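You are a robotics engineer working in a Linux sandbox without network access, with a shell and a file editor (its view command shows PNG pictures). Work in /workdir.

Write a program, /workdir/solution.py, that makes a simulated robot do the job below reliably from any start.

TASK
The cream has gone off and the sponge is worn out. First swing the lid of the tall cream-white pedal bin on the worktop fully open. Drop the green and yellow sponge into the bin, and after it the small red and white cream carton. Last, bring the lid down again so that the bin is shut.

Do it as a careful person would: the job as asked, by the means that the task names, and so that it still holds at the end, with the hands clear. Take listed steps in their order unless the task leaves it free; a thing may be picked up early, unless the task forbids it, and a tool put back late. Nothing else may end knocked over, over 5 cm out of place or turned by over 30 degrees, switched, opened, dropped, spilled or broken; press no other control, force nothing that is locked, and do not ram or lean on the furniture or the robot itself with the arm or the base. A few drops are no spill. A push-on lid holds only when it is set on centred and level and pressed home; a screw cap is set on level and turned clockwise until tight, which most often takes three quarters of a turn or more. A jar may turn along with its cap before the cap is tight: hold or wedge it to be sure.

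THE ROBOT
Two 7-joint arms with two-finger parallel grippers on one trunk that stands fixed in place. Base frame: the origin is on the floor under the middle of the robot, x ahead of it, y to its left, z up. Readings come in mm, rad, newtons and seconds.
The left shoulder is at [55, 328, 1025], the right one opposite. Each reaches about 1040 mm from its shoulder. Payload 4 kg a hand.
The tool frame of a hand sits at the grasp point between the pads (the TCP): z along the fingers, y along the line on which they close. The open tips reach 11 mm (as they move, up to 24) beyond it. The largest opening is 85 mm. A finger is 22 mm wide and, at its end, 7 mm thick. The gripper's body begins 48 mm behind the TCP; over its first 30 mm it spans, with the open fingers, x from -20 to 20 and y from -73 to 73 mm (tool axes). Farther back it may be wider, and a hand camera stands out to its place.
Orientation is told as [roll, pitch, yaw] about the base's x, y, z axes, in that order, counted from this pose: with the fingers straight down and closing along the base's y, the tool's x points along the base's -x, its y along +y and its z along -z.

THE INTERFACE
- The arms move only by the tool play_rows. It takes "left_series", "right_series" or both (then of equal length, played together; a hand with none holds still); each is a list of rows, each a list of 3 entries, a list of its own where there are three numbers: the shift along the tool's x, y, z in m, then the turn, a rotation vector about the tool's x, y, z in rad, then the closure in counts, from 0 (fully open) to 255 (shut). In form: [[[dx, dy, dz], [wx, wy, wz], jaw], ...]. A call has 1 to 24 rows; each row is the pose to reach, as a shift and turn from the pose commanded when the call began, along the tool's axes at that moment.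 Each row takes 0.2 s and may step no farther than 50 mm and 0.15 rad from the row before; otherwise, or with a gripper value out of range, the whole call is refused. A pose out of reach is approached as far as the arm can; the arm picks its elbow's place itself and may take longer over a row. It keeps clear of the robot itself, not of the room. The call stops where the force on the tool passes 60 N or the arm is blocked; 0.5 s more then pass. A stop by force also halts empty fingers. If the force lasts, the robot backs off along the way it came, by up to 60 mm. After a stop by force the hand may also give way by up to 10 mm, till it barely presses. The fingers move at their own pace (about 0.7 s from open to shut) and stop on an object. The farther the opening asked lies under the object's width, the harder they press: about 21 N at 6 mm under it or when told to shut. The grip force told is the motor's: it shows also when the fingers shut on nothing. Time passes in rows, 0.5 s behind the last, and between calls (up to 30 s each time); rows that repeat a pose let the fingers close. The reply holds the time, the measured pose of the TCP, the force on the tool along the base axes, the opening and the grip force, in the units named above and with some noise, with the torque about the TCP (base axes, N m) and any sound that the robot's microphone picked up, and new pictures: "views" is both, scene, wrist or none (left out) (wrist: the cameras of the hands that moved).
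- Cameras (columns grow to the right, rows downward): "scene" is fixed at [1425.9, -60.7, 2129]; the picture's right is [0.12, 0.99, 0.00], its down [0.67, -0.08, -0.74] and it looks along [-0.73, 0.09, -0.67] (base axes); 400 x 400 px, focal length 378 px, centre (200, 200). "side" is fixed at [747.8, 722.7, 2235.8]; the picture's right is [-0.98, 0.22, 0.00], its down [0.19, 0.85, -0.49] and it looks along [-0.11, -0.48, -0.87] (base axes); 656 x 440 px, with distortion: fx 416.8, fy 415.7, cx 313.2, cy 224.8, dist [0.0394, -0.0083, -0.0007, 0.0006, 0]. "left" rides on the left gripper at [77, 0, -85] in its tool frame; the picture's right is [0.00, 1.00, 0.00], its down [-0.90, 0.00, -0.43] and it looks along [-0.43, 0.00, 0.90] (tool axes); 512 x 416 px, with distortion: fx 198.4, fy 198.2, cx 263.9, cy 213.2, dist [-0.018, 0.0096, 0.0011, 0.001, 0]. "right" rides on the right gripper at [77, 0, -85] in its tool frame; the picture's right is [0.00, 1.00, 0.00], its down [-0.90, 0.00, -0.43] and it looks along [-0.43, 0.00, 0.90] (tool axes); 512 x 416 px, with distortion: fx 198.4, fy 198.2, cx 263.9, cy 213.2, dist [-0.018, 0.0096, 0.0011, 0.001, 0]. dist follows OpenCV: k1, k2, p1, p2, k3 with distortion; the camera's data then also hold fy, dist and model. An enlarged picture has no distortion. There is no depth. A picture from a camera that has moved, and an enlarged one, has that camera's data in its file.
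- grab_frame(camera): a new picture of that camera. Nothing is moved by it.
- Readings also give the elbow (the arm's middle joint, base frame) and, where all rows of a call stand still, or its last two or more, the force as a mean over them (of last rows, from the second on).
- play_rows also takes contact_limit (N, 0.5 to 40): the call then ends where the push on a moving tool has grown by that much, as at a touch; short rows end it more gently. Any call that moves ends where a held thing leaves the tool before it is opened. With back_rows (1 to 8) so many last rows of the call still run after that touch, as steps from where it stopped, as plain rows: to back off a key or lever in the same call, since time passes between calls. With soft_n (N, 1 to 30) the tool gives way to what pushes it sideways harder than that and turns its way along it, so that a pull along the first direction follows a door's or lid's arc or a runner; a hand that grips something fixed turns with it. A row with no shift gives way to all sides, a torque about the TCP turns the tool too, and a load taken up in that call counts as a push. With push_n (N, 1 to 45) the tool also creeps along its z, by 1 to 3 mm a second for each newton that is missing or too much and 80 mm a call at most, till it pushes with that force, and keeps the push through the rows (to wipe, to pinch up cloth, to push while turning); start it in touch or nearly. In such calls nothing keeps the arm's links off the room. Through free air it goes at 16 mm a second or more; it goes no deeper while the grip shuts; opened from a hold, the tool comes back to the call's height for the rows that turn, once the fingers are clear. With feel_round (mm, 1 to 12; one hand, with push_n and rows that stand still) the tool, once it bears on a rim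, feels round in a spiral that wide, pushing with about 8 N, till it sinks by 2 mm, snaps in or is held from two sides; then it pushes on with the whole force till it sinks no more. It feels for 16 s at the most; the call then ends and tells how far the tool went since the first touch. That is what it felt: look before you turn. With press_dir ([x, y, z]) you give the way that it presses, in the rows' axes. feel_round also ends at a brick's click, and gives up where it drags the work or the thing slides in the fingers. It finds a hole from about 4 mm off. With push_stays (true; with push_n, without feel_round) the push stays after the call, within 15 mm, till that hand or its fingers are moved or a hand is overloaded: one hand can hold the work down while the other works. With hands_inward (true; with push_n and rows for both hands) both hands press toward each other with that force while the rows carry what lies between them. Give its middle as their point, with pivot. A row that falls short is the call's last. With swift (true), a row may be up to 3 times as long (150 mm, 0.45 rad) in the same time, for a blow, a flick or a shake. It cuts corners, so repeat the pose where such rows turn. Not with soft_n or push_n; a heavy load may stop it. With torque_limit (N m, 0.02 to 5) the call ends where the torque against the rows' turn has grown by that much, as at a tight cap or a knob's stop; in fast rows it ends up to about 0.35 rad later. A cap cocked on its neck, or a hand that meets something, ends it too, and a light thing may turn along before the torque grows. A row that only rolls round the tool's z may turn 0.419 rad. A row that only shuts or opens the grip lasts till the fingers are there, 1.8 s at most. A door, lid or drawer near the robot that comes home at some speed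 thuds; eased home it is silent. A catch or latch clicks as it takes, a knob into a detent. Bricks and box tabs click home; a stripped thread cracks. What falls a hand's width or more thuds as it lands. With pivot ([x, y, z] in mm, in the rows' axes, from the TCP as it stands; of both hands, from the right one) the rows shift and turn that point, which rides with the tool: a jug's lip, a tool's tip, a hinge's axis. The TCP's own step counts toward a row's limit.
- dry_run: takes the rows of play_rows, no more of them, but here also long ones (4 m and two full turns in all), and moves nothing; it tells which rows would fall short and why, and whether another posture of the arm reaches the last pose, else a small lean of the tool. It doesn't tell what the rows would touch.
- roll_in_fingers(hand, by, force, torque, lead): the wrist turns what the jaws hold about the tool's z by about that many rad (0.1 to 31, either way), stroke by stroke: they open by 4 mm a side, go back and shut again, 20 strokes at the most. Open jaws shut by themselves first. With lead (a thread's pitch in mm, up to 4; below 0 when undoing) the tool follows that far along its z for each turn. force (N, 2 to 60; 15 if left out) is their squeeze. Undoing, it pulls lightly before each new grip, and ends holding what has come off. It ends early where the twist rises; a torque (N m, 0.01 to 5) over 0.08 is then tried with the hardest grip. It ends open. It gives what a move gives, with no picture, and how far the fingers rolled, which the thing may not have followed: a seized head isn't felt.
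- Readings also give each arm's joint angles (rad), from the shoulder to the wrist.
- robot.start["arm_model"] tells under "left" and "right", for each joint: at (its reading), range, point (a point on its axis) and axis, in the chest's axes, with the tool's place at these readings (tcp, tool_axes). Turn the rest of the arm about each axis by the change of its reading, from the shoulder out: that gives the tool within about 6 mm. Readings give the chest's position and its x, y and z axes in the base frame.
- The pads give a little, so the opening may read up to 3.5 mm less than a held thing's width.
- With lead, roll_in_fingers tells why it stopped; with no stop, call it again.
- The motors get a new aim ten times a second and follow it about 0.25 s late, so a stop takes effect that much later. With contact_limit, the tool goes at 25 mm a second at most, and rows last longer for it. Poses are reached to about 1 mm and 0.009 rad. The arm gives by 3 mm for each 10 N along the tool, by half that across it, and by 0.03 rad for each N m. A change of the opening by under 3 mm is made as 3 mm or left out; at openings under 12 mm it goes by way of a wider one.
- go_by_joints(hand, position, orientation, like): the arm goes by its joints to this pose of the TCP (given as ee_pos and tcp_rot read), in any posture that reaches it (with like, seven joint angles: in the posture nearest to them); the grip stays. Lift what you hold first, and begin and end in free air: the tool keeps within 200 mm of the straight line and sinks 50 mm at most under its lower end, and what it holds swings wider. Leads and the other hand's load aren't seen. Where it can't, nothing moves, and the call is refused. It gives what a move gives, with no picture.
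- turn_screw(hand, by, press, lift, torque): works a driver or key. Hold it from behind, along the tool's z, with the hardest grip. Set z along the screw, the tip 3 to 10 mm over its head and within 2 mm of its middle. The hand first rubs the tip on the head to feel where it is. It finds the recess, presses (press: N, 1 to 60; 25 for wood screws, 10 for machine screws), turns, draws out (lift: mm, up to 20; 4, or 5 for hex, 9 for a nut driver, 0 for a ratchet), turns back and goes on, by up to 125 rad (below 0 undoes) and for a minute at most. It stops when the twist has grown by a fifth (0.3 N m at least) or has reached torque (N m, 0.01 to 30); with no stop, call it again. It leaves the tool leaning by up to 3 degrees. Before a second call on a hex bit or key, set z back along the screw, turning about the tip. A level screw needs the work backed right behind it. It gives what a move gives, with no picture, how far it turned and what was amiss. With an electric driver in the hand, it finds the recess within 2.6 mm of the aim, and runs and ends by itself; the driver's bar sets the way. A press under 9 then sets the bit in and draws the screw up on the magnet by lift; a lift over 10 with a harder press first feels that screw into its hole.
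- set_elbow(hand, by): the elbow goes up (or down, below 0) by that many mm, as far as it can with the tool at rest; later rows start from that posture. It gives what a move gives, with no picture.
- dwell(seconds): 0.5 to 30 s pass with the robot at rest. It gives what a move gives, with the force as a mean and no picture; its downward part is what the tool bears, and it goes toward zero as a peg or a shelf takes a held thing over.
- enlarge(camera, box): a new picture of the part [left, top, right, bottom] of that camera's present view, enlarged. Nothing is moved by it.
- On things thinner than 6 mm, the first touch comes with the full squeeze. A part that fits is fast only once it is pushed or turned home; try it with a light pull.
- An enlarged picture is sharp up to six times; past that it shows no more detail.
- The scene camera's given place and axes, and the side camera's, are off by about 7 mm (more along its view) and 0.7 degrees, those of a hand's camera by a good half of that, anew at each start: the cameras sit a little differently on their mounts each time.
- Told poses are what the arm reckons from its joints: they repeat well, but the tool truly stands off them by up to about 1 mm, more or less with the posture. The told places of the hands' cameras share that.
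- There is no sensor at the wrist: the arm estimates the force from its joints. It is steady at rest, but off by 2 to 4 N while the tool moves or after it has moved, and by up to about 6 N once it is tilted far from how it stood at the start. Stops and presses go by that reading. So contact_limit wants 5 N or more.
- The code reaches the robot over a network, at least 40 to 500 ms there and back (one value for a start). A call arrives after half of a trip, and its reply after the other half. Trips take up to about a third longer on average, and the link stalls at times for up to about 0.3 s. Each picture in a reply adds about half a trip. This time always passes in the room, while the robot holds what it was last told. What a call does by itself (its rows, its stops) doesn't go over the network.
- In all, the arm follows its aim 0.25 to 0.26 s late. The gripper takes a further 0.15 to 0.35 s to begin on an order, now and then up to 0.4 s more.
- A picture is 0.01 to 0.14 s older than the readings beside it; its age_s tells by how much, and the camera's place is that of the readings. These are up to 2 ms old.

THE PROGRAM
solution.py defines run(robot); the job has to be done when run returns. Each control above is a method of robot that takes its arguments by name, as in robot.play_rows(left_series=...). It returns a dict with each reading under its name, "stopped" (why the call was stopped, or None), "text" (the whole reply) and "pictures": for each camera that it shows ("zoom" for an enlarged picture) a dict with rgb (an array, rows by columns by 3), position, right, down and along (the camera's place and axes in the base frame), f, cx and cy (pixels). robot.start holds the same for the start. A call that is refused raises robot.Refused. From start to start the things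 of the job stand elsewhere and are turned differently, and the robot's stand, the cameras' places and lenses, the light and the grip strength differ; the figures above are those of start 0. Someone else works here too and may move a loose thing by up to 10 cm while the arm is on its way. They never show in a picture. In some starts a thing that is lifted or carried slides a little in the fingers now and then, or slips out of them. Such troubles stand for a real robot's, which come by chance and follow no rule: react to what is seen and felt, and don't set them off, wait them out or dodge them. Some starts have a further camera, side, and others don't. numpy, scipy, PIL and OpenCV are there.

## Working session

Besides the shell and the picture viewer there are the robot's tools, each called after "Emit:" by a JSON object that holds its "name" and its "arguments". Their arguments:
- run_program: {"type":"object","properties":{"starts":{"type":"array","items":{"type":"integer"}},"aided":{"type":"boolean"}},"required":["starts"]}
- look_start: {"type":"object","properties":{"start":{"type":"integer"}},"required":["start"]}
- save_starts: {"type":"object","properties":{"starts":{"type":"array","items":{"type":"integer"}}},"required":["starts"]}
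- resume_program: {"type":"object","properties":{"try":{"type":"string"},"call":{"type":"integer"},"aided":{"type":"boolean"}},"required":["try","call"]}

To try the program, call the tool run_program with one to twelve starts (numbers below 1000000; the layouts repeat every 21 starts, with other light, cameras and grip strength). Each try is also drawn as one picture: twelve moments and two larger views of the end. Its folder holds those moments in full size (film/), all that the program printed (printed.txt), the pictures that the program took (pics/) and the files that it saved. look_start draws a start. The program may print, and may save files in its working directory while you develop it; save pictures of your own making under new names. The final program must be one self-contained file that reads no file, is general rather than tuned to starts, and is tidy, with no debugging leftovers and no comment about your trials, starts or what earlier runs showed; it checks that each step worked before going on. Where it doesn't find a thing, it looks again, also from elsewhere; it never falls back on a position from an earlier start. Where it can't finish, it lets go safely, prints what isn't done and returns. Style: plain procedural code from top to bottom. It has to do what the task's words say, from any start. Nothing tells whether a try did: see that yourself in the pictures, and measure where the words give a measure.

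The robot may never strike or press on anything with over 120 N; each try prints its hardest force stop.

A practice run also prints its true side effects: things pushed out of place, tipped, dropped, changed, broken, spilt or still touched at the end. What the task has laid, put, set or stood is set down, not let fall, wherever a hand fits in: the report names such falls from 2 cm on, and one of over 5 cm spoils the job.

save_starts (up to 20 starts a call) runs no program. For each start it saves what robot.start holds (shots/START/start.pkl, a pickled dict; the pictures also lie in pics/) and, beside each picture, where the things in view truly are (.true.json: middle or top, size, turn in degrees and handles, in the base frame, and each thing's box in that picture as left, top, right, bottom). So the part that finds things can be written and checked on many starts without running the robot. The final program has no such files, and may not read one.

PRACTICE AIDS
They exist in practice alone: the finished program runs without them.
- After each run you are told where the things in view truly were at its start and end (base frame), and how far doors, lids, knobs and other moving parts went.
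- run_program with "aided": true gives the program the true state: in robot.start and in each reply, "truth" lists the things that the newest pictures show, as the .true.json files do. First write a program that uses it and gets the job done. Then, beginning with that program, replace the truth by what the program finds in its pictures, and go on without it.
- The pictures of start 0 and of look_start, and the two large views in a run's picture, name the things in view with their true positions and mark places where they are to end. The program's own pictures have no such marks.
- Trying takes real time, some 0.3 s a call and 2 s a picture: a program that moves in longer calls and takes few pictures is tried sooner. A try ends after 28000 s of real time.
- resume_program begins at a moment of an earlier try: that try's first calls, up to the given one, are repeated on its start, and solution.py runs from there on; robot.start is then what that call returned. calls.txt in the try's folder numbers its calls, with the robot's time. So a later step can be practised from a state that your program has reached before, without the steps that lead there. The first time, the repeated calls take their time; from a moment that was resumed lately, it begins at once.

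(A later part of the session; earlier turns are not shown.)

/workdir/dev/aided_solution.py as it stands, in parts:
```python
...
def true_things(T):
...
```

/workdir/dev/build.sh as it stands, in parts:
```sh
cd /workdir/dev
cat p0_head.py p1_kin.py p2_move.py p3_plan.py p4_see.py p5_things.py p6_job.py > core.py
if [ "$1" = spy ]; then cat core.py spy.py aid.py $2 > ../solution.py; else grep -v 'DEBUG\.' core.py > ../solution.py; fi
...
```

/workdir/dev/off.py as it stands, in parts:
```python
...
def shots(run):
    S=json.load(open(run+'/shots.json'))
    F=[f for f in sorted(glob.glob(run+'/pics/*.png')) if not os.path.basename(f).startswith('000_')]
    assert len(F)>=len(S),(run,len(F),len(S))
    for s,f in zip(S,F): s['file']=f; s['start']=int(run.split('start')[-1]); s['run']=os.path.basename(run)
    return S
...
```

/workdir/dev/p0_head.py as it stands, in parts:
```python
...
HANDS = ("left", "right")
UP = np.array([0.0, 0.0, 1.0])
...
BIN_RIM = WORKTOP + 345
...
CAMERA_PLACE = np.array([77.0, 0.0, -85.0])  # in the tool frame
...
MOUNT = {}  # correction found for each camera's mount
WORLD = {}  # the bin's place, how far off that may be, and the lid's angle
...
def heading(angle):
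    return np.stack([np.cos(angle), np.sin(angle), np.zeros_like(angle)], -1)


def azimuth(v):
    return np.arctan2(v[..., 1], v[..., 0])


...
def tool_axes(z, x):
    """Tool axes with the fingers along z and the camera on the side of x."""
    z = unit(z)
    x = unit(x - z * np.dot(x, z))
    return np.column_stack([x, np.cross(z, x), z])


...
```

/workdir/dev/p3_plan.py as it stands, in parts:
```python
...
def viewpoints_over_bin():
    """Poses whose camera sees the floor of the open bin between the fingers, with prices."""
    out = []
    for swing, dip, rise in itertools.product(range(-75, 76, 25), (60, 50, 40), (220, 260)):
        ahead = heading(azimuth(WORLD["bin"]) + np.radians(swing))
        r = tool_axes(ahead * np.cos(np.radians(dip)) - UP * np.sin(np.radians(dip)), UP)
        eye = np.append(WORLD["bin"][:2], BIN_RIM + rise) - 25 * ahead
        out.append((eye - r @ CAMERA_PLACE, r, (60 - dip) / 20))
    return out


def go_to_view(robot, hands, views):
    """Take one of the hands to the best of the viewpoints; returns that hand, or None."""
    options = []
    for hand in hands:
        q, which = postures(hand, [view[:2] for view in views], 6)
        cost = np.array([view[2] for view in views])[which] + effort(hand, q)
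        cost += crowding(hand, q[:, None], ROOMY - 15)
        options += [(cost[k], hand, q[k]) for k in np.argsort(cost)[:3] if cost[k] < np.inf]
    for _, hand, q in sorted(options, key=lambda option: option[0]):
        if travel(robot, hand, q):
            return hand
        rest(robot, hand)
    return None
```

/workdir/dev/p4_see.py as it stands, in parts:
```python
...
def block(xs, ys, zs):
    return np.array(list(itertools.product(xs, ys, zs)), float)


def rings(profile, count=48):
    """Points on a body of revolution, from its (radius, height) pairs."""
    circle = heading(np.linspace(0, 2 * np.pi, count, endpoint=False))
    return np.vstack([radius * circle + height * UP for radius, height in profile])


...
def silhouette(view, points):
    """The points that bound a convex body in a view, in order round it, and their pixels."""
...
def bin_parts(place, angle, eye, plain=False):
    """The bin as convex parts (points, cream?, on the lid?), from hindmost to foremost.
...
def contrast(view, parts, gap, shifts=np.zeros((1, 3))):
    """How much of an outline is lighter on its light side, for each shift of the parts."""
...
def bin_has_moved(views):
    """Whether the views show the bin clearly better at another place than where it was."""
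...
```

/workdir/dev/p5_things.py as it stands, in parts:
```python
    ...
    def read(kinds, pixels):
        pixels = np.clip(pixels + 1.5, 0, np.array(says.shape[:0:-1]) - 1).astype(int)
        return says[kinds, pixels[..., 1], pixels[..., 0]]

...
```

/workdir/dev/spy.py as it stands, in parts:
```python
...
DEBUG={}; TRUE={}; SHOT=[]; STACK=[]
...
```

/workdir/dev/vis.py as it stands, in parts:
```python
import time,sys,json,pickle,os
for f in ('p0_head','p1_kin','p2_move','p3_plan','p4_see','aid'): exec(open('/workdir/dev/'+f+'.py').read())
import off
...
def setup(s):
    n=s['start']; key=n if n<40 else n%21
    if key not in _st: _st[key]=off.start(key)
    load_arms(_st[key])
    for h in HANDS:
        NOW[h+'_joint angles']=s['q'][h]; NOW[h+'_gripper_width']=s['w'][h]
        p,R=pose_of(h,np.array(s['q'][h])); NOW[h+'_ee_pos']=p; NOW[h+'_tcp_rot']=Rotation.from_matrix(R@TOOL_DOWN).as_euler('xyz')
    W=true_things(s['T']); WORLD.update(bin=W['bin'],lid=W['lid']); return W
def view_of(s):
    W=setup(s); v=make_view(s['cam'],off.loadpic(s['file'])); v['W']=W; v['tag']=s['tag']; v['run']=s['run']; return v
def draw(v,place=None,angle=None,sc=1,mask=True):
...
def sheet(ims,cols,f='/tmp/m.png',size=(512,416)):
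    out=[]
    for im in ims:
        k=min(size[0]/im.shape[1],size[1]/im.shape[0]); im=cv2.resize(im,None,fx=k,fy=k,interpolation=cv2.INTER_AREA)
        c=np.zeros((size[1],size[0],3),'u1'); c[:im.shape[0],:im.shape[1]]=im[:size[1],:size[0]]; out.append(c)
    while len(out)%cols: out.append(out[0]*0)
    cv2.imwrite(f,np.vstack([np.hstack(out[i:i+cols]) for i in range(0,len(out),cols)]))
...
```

```bash
cd /workdir && cut -c1-230 runs/011_start0/log.txt; grep -v "glide\|set_opening" runs/011_start3/log.txt | cut -c1-230
```

```text
   2.7    glide left -> True  [ 329.  335. 1350.] F[-0.8, 0.3, -0.3] w85.3/0.1   cpu0
   5.4    glide right -> True  [ 329. -334. 1351.] F[-1.1, -0.9, 0.4] w85.3/0.1   cpu0
   5.4    guess_bin -> [773.  38.   0.]   cpu4
  27.0      go_to_view [left] -> left   cpu0
  49.7      go_to_view [right] -> right   cpu1
  55.8      locate_bin -> [[777.29  39.84  -1.47] 0.00 {left:[-0.49  0.33  3.02 -0.   -0.    0.  ] right:[-1.01 -0.56 -2.2  -0.    0.01 -0.01]}] {margin:65.90 shares:[0.51 0.65 0.74 0.74] fit:[[777.29  39.84  -1.47] 0.00]}  cpu4
  55.8    survey_bin -> True  bin [777.29  39.84  -1.47] lid 0.0 TABERR [-2. -1.  0.] truelid -0.0 cpu6
  55.8  find_bin -> True   cpu10
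  55.8    plan_swing True -> [left {side:1 swing:[0. 0.] tilt:0.00} [ 1.19  0.71  0.41  1.2   1.52  0.92 -0.37]]   cpu1
  62.6    set_opening left 26 -> 25.50  [ 370.  329. 1330.] F[-1.4, -1.1, -1.0] w25.5/0.1   cpu0
  73.1    bin_has_moved -> False {here:772.95 best:780.26 shift:[8. 0. 0.]}  cpu1
  79.0      glide left -> True  [ 753. -105. 1250.] F[-1.6, -0.9, -0.9] w26.0/0.1   cpu0
  88.2      glide left -> True  [ 727.  158. 1515.] F[1.4, -1.2, -1.1] w26.0/0.0   cpu0
  93.3      glide left -> True  [ 725.  189. 1514.] F[0.0, -1.2, -0.1] w26.0/0.1   cpu0
  95.2      glide left -> True  [ 654.  182. 1513.] F[1.0, -1.2, 0.3] w26.0/0.1   cpu0
  95.2        mouth_is_open -> True {greys:[19.174358 58.56959 137.20493]}  cpu0
  95.2      measure_lid -> None  bin [777.29  39.84  -1.47] lid 94.7 TABERR [0. 2. 5.] truelid 94.0 cpu0
  95.2    fork_lid -> None   cpu0
  98.0    set_opening left 85.00 -> 85.30  [ 654.  182. 1513.] F[0.8, -1.2, -0.1] w85.3/0.0   cpu0
 103.6  swing_lid -> True   cpu3
 103.6        bin_has_moved -> False {here:960.49 best:960.49 shift:[-8. -8.  0.]}  cpu1
 103.6        spot [scene right left side] -> <[655. 559. 916.] az-24 up1 sh0.87 ERR [-8.  2.]>   cpu0
 103.6      search -> <[655. 559. 916.] az-24 up1 sh0.87 ERR [-8.  2.]>   cpu1
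 103.6      plan_grasp -> [left [-0.71  0.65 -0.42  0.85  0.06  1.5   0.81] [[652.9  559.39 928.  ] ~ 178.07]]   cpu3
 114.4        spot [left] -> <[657. 558. 916.] az-23 up1 sh1.00 ERR [-6.  1.]>   cpu0
 120.2        glide left -> True  [639. 565. 991.] F[-1.3, -2.1, -1.4] w85.3/0.2   cpu0
 120.2        spot [left] -> <[667. 558. 916.] az-23 up1 sh1.00 ERR [4. 1.]>   cpu0
 124.2        glide left -> True  [665. 560. 928.] F[-1.4, -1.6, -0.3] w85.3/0.1   cpu0
 124.2      close_in -> [<[667. 558. 916.] az-23 up1 sh1.00 ERR [4. 1.]> True]   cpu0
 126.8      set_opening left 37.80 -> 40.30  [666. 560. 932.] F[-1.6, -0.6, 3.2] w40.3/8.6   cpu0
 126.8    pick_up -> [left ~]   cpu5
 128.3      glide left -> True  [665. 560. 979.] F[-0.2, -1.2, 0.0] w39.5/7.3   cpu0
 136.6      glide left -> True  [ 767.   43. 1347.] F[-1.0, -1.8, -1.1] w39.5/7.2   cpu0
 136.6      bin_has_moved -> False {here:722.38 best:723.42 shift:[8. 8. 0.]}  cpu1
 136.6    carry_over_bin -> True   cpu1
 140.0    set_opening left 85.00 -> 84.80  [ 767.   43. 1346.] F[-0.6, -1.9, -1.2] w84.8/0.0  ['heard: thud'] cpu0
 140.0    shows_in_bin -> True {area:5972.37}  cpu0
 140.0  drop_in_bin sponge -> True   cpu7
 152.5        bin_has_moved -> False {here:964.15 best:964.15 shift:[-8. -8.  0.]}  cpu1
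 152.5        spot [scene right left side] -> <[ 684. -446.  960.] az-4 up1 sh0.80 ERR [2. 1.]>   cpu1
 152.5      search -> <[ 684. -446.  960.] az-4 up1 sh0.80 ERR [2. 1.]>   cpu3
 152.5      plan_grasp -> [right [-0.02  0.54  0.39  0.98 -0.27  1.4   0.28] [[ 683.82 -446.11 1000.  ] ~ 115.00]]   cpu1
 159.2        spot [right] -> <[ 680. -448.  960.] az-86 up1 sh0.89 ERR [-2. -1.]>   cpu0
 162.7        glide right -> True  [ 664. -449. 1064.] F[-1.2, -0.3, 1.7] w85.3/0.0   cpu0
 162.7        spot [right] -> <[ 679. -448.  960.] az1 up1 sh0.95 ERR [-3. -1.]>   cpu0
 166.6        glide right -> True  [ 679. -448. 1000.] F[-1.8, -1.3, 2.2] w85.3/0.0   cpu0
 166.6      close_in -> [<[ 679. -448.  960.] az1 up1 sh0.95 ERR [-3. -1.]> True]   cpu0
 168.5      set_opening right 44.00 -> 55.10  [ 679. -448. 1000.] F[-1.6, -0.6, 2.4] w55.1/21.0   cpu0
 168.5    pick_up -> [right ~]   cpu4
 170.0      glide right -> True  [ 680. -448. 1050.] F[-1.8, 0.3, -5.0] w55.1/21.0   cpu0
 177.6      glide right -> True  [ 747.   23. 1362.] F[0.5, 0.5, -4.8] w55.1/20.7   cpu0
 177.6      bin_has_moved -> False {here:805.61 best:805.61 shift:[0. 0. 0.]}  cpu1
 177.6    carry_over_bin -> True   cpu1
 181.6    set_opening right 85.00 -> 85.30  [ 746.   25. 1362.] F[2.6, -1.0, -0.6] w85.3/0.0  ['heard: thud, thud, thud'] cpu0
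 181.6    shows_in_bin -> False {area:0.00}  cpu0
 185.5      go_to_view [left right] -> None   cpu0
 185.5    look_into_bin -> False   cpu0
 185.5        bin_has_moved -> False {here:964.38 best:964.38 shift:[-8. -8.  0.]}  cpu1
 185.5        spot [scene right left side] -> None   cpu2
 192.4        go_to_view [left right] -> right   cpu0
 192.4        spot [right] -> None   cpu1
 198.2        go_to_view [left right] -> left   cpu0
 198.2        spot [left] -> None   cpu0
 208.2        go_to_view [left right] -> right   cpu0
 208.2        spot [right] -> None   cpu1
 219.7        go_to_view [left right] -> right   cpu0
 219.7        spot [right] -> None   cpu0
 227.5        go_to_view [left right] -> left   cpu0
 227.5        spot [left] -> None   cpu0
 232.1      search -> None   cpu8
 232.1    pick_up -> None   cpu8
 232.1  drop_in_bin carton -> True   cpu13
 234.7      go_to_view [left] -> left   cpu0
 243.5      go_to_view [right] -> right   cpu0
 249.7      locate_bin -> [[778.74  41.48  -1.46] 1.65 {left:[ 0.25 -0.72 -0.54  0.   -0.    0.  ] right:[-0.34 -1.04 -1.33  0.    0.   -0.  ]}] {margin:340.07 shares:[0.56 0.56 0.7  0.72] fit:[[778.74  41.48  -1.46] 1.65]}  cpu4
 249.7    survey_bin -> True  bin [778.74  41.48  -1.46] lid 94.5 TABERR [0. 2. 5.] truelid 94.0 cpu5
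 249.7  find_bin_again -> True   cpu5
 249.7    plan_swing False -> [left {side:1 swing:[0. 0.] tilt:0.00} [ 0.45  0.09 -0.14  1.25  1.32  0.72 -1.3 ]]   cpu1
 256.3    set_opening left 26 -> 26.00  [ 369.  328. 1330.] F[-1.2, 0.5, 0.0] w26.0/0.1   cpu0
 261.8    bin_has_moved -> False {here:731.76 best:738.89 shift:[16. -8.  0.]}  cpu1
 267.2      glide left -> True  [ 725.  186. 1514.] F[-0.8, -1.9, -1.7] w26.0/0.2   cpu0
 277.1      glide left -> True  [ 756.  -99. 1283.] F[1.1, -0.9, -2.2] w26.5/0.8   cpu0
 282.2      glide left -> True  [ 756. -103. 1251.] F[1.0, -1.3, 0.1] w26.0/0.0   cpu0
 284.8      glide left -> True  [ 686. -110. 1250.] F[0.4, -0.5, -0.1] w26.0/0.0   cpu0
 284.8        mouth_is_open -> False {greys:[238.82983 254.3406 254.49643]}  cpu0
 284.8      measure_lid -> None  bin [778.74  41.48  -1.46] lid 0.0 TABERR [-3.  2.  0.] truelid -0.0 cpu0
 284.8    fork_lid -> None   cpu0
 287.7    set_opening left 85.00 -> 85.30  [ 686. -110. 1250.] F[0.4, -0.2, -0.1] w85.3/0.0   cpu0
 297.1  swing_lid -> True   cpu2
   5.6    guess_bin -> [458. 518.   0.]   cpu7
  26.6      go_to_view [left] -> left   cpu1
  39.4        travel left -> False   cpu2
  51.0      go_to_view [right] -> right   cpu0
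  58.2      locate_bin -> [[467.38 516.44  -0.71] 0.00 {left:[-0.24 -2.2  -6.62  0.    0.01  0.  ] right:[ 1.55 -0.18  5.23 -0.01  0.    0.  ]}] {margin:54.42 shares:[0.73 0.71 0.71 0.81] fit:[[467.38 516.44  -0.71] 0.00]}  cpu4
  58.2    survey_bin -> True  bin [467.38 516.44  -0.71] lid 0.0 TABERR [2. 1. 0.] truelid -0.0 cpu8
  58.2  find_bin -> True   cpu15
  58.2    plan_swing True -> [left {side:1 swing:[0.44 0.35] tilt:0.00} [-1.85 -1.01 -1.59  1.46  0.54  1.13  0.05]]   cpu1
  80.4    bin_has_moved -> False {here:708.02 best:711.03 shift:[-8. 16.  0.]}  cpu1
 103.8        mouth_is_open -> True {greys:[29.277786]}  cpu0
 103.8      measure_lid -> None  bin [467.38 516.44  -0.71] lid 94.5 TABERR [-0.  3.  1.] truelid 94.0 cpu0
 103.8    fork_lid -> None   cpu0
 114.1  swing_lid -> True   cpu4
 114.1        bin_has_moved -> False {here:547.05 best:561.81 shift:[-16. -32.   0.]}  cpu1
 114.1        spot [scene right left side] -> <[107. 765. 916.] az134 up1 sh0.85 ERR [-15.   8.]>   cpu0
 114.1      search -> <[107. 765. 916.] az134 up1 sh0.85 ERR [-15.   8.]>   cpu1
 114.1      plan_grasp -> [left [-1.83  0.35 -0.55  1.31  0.18  1.53 -1.04] [[107.09 764.82 927.  ] ~ 173.00]]   cpu5
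 124.7        spot [left] -> <[122. 757. 916.] az-49 up1 sh0.94 ERR [-0. -0.]>   cpu0
 131.0        spot [left] -> <[123. 758. 916.] az-49 up1 sh0.96 ERR [1. 1.]>   cpu0
 135.1      close_in -> [<[123. 758. 916.] az-49 up1 sh0.96 ERR [1. 1.]> True]   cpu0
 136.9    pick_up -> [left ~]   cpu6
 148.3      bin_has_moved -> False {here:613.75 best:622.45 shift:[  0. -16.   0.]}  cpu1
 148.3    carry_over_bin -> True   cpu1
 152.6    shows_in_bin -> False {area:0.00}  cpu0
 177.2      go_to_view [left right] -> left   cpu1
 177.2      shows_in_bin -> True {area:7321.91}  cpu0
 177.2    look_into_bin -> True   cpu1
 177.2  drop_in_bin sponge -> True   cpu10
 189.9        bin_has_moved -> False {here:547.47 best:562.28 shift:[-16. -32.   0.]}  cpu1
 189.9        spot [scene right left side] -> <[747. 281. 960.] az-60 up1 sh0.72 ERR [-3. -5.]>   cpu1
 189.9      search -> <[747. 281. 960.] az-60 up1 sh0.72 ERR [-3. -5.]>   cpu3
 189.9      plan_grasp -> [left [ 0.06  0.57 -0.45  1.09  0.69  1.25 -1.07] [[ 746.77  281.49 1000.  ] ~ 115.47]]   cpu1
 214.2        spot [left] -> <[754. 283. 960.] az124 up1 sh0.86 ERR [ 4. -3.]>   cpu0
 218.1        spot [left] -> <[754. 284. 960.] az37 up1 sh0.82 ERR [ 4. -2.]>   cpu0
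 222.3      close_in -> [<[754. 284. 960.] az37 up1 sh0.82 ERR [ 4. -2.]> True]   cpu0
 223.9    pick_up -> [left ~]   cpu6
 231.3      bin_has_moved -> False {here:492.57 best:501.24 shift:[ -8. -24.   0.]}  cpu0
 231.3    carry_over_bin -> True   cpu1
 235.2    shows_in_bin -> True {area:4684.96}  cpu0
 235.2  drop_in_bin carton -> True   cpu7
 260.1      go_to_view [left] -> left   cpu0
 274.5      go_to_view [right] -> right   cpu0
 279.4      locate_bin -> [[467.14 517.21  -0.7 ] 1.65 {left:[ 0.02 -0.65 -1.61  0.   -0.    0.  ] right:[ 0.13 -0.74 -1.28  0.   -0.    0.  ]}] {margin:336.44 shares:[0.6  0.56 0.72 0.71] fit:[[467.14 517.21  -0.7 ] 1.65]}  cpu4
 279.4    survey_bin -> True  bin [467.14 517.21  -0.7 ] lid 94.6 TABERR [-0.  2.  2.] truelid 94.0 cpu5
 279.4  find_bin_again -> True   cpu6
 279.4    plan_swing False -> [left {side:1 swing:[0.44 0.35] tilt:0.26} [-1.21 -0.38 -0.53  1.    0.31  1.36 -0.39]]   cpu1
 294.4    bin_has_moved -> False {here:663.91 best:670.58 shift:[  0. -16.   0.]}  cpu1
 317.7        mouth_is_open -> False {greys:[253.63303 234.00726]}  cpu0
 317.7      measure_lid -> None  bin [467.14 517.21  -0.7 ] lid 0.0 TABERR [1. 3. 0.] truelid -0.0 cpu0
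 317.7    fork_lid -> None   cpu0
 329.1  swing_lid -> True   cpu3
```

```bash
cd /workdir/dev && export OMP_NUM_THREADS=1 OPENBLAS_NUM_THREADS=1 && python3 - <<'EOF'
s=open('vis.py').read()
s=s.replace("for f in ('p0_head','p1_kin','p2_move','p3_plan','p4_see','aid'): exec(open('/workdir/dev/'+f+'.py').read())","for f in ('p0_head','p1_kin','p2_move','p3_plan','p4_see','p5_things','p6_job','aid'): exec(open('/workdir/dev/'+f+'.py').read())\nDEBUG={}\nMOUNT.update({k:np.zeros(6) for k in ('scene','side','left','right')}); WORLD['doubt']=0")
s=s.replace("""    W=true_things(s['T']); WORLD.update(bin=W['bin'],lid=W['lid']); return W""","""    W=true_things(s['T']) if s['T'] else None
    if W: WORLD.update(bin=W['bin'],lid=W['lid'])
    if s.get('bin'): WORLD.update(bin=np.array(s['bin']),lid=s['lid'])
    MOUNT[s['cam']]=np.array(s.get('mount',np.zeros(6)))
    return W""")
open('vis.py','w').write(s)
EOF
cat > x1.py <<'EOF'
exec(open('vis.py').read())
ims=[]
for r in sys.argv[2:]:
    S=off.shots('/workdir/runs/'+r)
    for s in S:
        if s['tag'].endswith(tuple(sys.argv[1].split(','))):
            v=view_of(s); im=draw(v,mask=False)
            P=silhouette(v,rings([(95,BIN_RIM)])+WORLD['bin']*[1,1,0])[1]
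            if len(P)>2: cv2.polylines(im,[P.round().astype('i4')],True,(255,255,0),1)
            ims.append(im)
sheet(ims,3)
EOF
python3 x1.py drop_in_bin,look_into_bin 011_start0 011_start3
```

```text
(no output)
```

View /tmp/m.png

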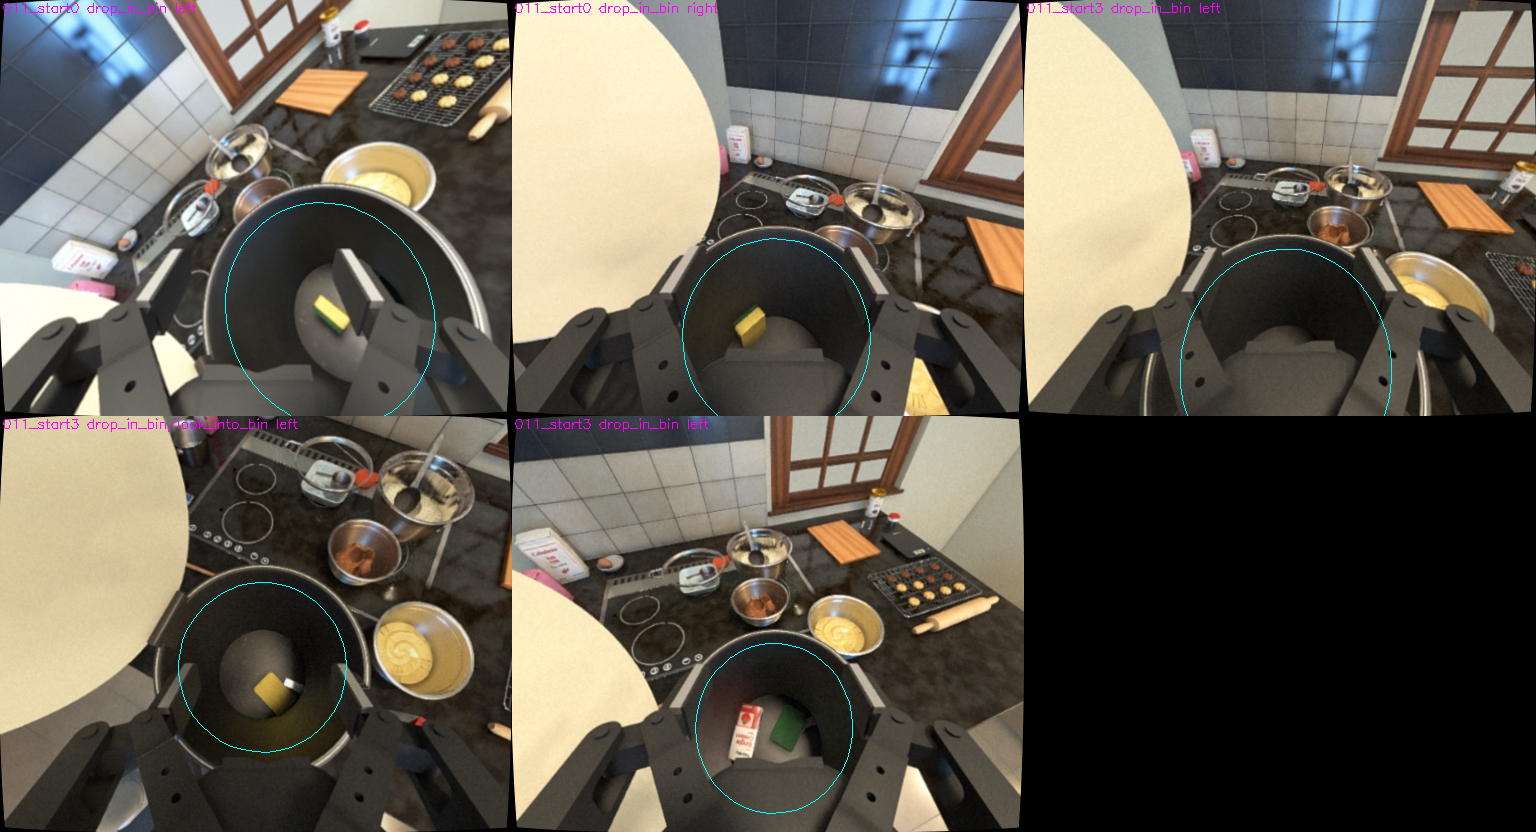

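```bash
cd /workdir/dev && export OMP_NUM_THREADS=1 OPENBLAS_NUM_THREADS=1 && python3 - <<'EOF'
s=open('p3_plan.py').read()
a=s.index('    for swing, dip, rise in itertools.product(range(-75'); b=s.index('def go_to_view')
s=s[:a]+'''    for swing, dip, rise in itertools.product(range(-75, 76, 25), (55, 45, 35), (190, 240)):
        ahead = heading(azimuth(WORLD["bin"]) + np.radians(swing))
        r = tool_axes(ahead * np.cos(np.radians(dip)) - UP * np.sin(np.radians(dip)), UP)
        eye = np.append(WORLD["bin"][:2], BIN_RIM + rise) - 85 * ahead
        out.append((eye - r @ CAMERA_PLACE, r, (55 - dip) / 20))
    return out


'''+s[b:]
open('p3_plan.py','w').write(s)
EOF
cat > x2.py <<'EOF'
exec(open('vis.py').read())
import itertools as it
rng=np.random.default_rng(0)
for r in sys.argv[1:]:
    S=off.shots('/workdir/runs/'+r)
    groups=[list(g) for k,g in it.groupby(S,key=lambda s:(s['tag'],json.dumps(np.round(s['q']['left']+s['q']['right'],1).tolist())))]
    for g in groups:
        if len(g)<3 or not g[0]['tag'].endswith(('swing_lid','search','carry_over_bin')): continue
        V=[view_of(s) for s in g]; b0=WORLD['bin'].copy(); out=[]
        for sub in (V,[v for v in V if v['name']!='side']):
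          for d in (0,15,25,40,90):
            rs=[]
            for a in (0,1.57,3.14,4.71)[:4 if d else 1]:
                WORLD['bin']=b0+d*heading(np.array(a+.4)); bin_has_moved(sub); rs.append(DEBUG['best']/DEBUG['here'])
            out.append('%.2f'%min(rs)+('-%.2f'%max(rs) if d else ''))
          out.append('|')
        print(r,g[0]['tag'].split('/')[-1][:6].ljust(6),*out)
EOF
python3 x2.py 011_start0 > /tmp/a.txt & python3 x2.py 011_start3; wait; cat /tmp/a.txt
```

```text
011_start3 swing_ 1.00 1.00-1.07 1.02-1.15 1.17-1.44 3.97-6.05 | 1.01 1.00-1.12 1.04-1.26 1.15-1.94 4.04-5.62 |
011_start3 search 1.03 1.00-1.03 1.00-1.04 1.04-1.71 3.74-8.20 | 1.12 1.04-1.12 1.03-1.16 1.03-2.81 2.78-6.77 |
011_start3 carry_ 1.01 1.00-1.04 1.04-1.09 1.09-1.56 4.41-8.28 | 1.03 1.00-1.07 1.07-1.18 1.10-2.75 3.53-12.18 |
011_start3 search 1.03 1.00-1.03 1.00-1.05 1.04-1.71 3.72-8.30 | 1.12 1.04-1.12 1.03-1.16 1.03-2.77 2.61-6.70 |
011_start3 carry_ 1.02 1.00-1.04 1.02-1.09 1.14-1.78 3.04-9.70 | 1.04 1.00-1.10 1.06-1.23 1.21-3.03 1.87-7.63 |
011_start3 swing_ 1.01 1.00-1.02 1.02-1.06 1.13-1.58 5.07-7.69 | 1.02 1.01-1.03 1.04-1.14 1.17-3.23 3.84-16.99 |
011_start0 swing_ 1.01 1.00-1.07 1.06-1.19 1.23-1.85 4.39-9.91 | 1.01 1.00-1.13 1.09-1.35 1.24-2.67 3.79-17.89 |
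011_start0 search 1.00 1.02-1.06 1.15-1.28 1.41-2.31 4.65-29.03 | 1.00 1.02-1.08 1.20-1.40 1.59-3.16 4.15-21.69 |
011_start0 carry_ 1.00 1.01-1.04 1.10-1.23 1.35-1.98 4.76-11.85 | 1.00 1.01-1.05 1.14-1.33 1.21-2.66 3.98-16.94 |
011_start0 search 1.00 1.02-1.06 1.15-1.29 1.42-2.31 4.71-30.53 | 1.00 1.02-1.09 1.20-1.40 1.60-3.15 4.23-23.21 |
011_start0 carry_ 1.00 1.00-1.06 1.09-1.24 1.25-2.26 4.86-51.85 | 1.00 1.00-1.08 1.13-1.36 1.38-3.28 4.41-34.37 |
011_start0 search 1.00 1.02-1.06 1.14-1.29 1.42-2.32 4.69-29.55 | 1.00 1.02-1.09 1.19-1.41 1.59-3.17 4.23-23.09 |
011_start0 swing_ 1.01 1.00-1.15 1.11-1.33 1.39-2.35 4.07-17.56 | 1.02 1.00-1.22 1.17-1.52 1.39-3.42 3.47-15.09 |
```

```bash
cd /workdir/dev && export OMP_NUM_THREADS=1 OPENBLAS_NUM_THREADS=1 && cat > x3.py <<'EOF'
exec(open('vis.py').read())
import itertools as it
def ratio(views,step,gap):
    span = np.arange(-14,15)*step
    shifts, total = block(span, span, [0]), 0
    for view in views:
        parts = bin_parts(WORLD["bin"], WORLD["lid"], view["position"])
        scores = contrast(view, parts, gap, shifts).reshape(len(span), -1)
        total += cv2.dilate(scores, np.ones((3,3)))
    return total.max()/max(total[14,14],1)
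for r in sys.argv[1:]:
    S=off.shots('/workdir/runs/'+r)
    groups=[list(g) for k,g in it.groupby(S,key=lambda s:(s['tag'],json.dumps(np.round(s['q']['left']+s['q']['right'],1).tolist())))]
    for g in groups:
        if len(g)<3 or not g[0]['tag'].endswith(('swing_lid',)): continue
        V=[view_of(s) for s in g if s['cam'] in HANDS]; b0=WORLD['bin'].copy(); out=[]
        for step,gap in ((4,4),(3,3)):
          for d in (0,10,15,25,40):
            rs=[]
            for a in (0,1.57,3.14,4.71)[:4 if d else 1]:
                WORLD['bin']=b0+d*heading(np.array(a+.4)); rs.append(ratio(V,step,gap))
            out.append('%.2f'%min(rs)+('-%.2f'%max(rs) if d else ''))
          out.append('|')
        print(r,g[0]['tag'].split('/')[-1][:6].ljust(6),*out)
EOF
python3 x3.py 011_start0 011_start3
```

```text
011_start0 swing_ 1.05 1.00-1.66 1.08-2.24 2.05-2.95 2.22-5.16 | 1.02 1.00-2.06 1.26-2.58 2.36-3.37 2.48-7.79 |
011_start0 swing_ 1.00 1.00-2.06 1.04-3.59 2.42-7.29 2.35-19.63 | 1.03 1.00-2.72 1.18-4.26 2.56-8.33 2.39-39.88 |
011_start3 swing_ 1.02 1.00-2.10 1.02-2.00 1.04-3.48 1.67-3.76 | 1.02 1.00-2.10 1.04-2.35 1.14-3.24 1.85-3.49 |
011_start3 swing_ 1.00 1.01-3.07 1.29-4.06 2.63-5.03 5.19-69.59 | 1.00 1.28-11.17 1.53-8.20 4.32-6.61 5.49-63.24 |
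```

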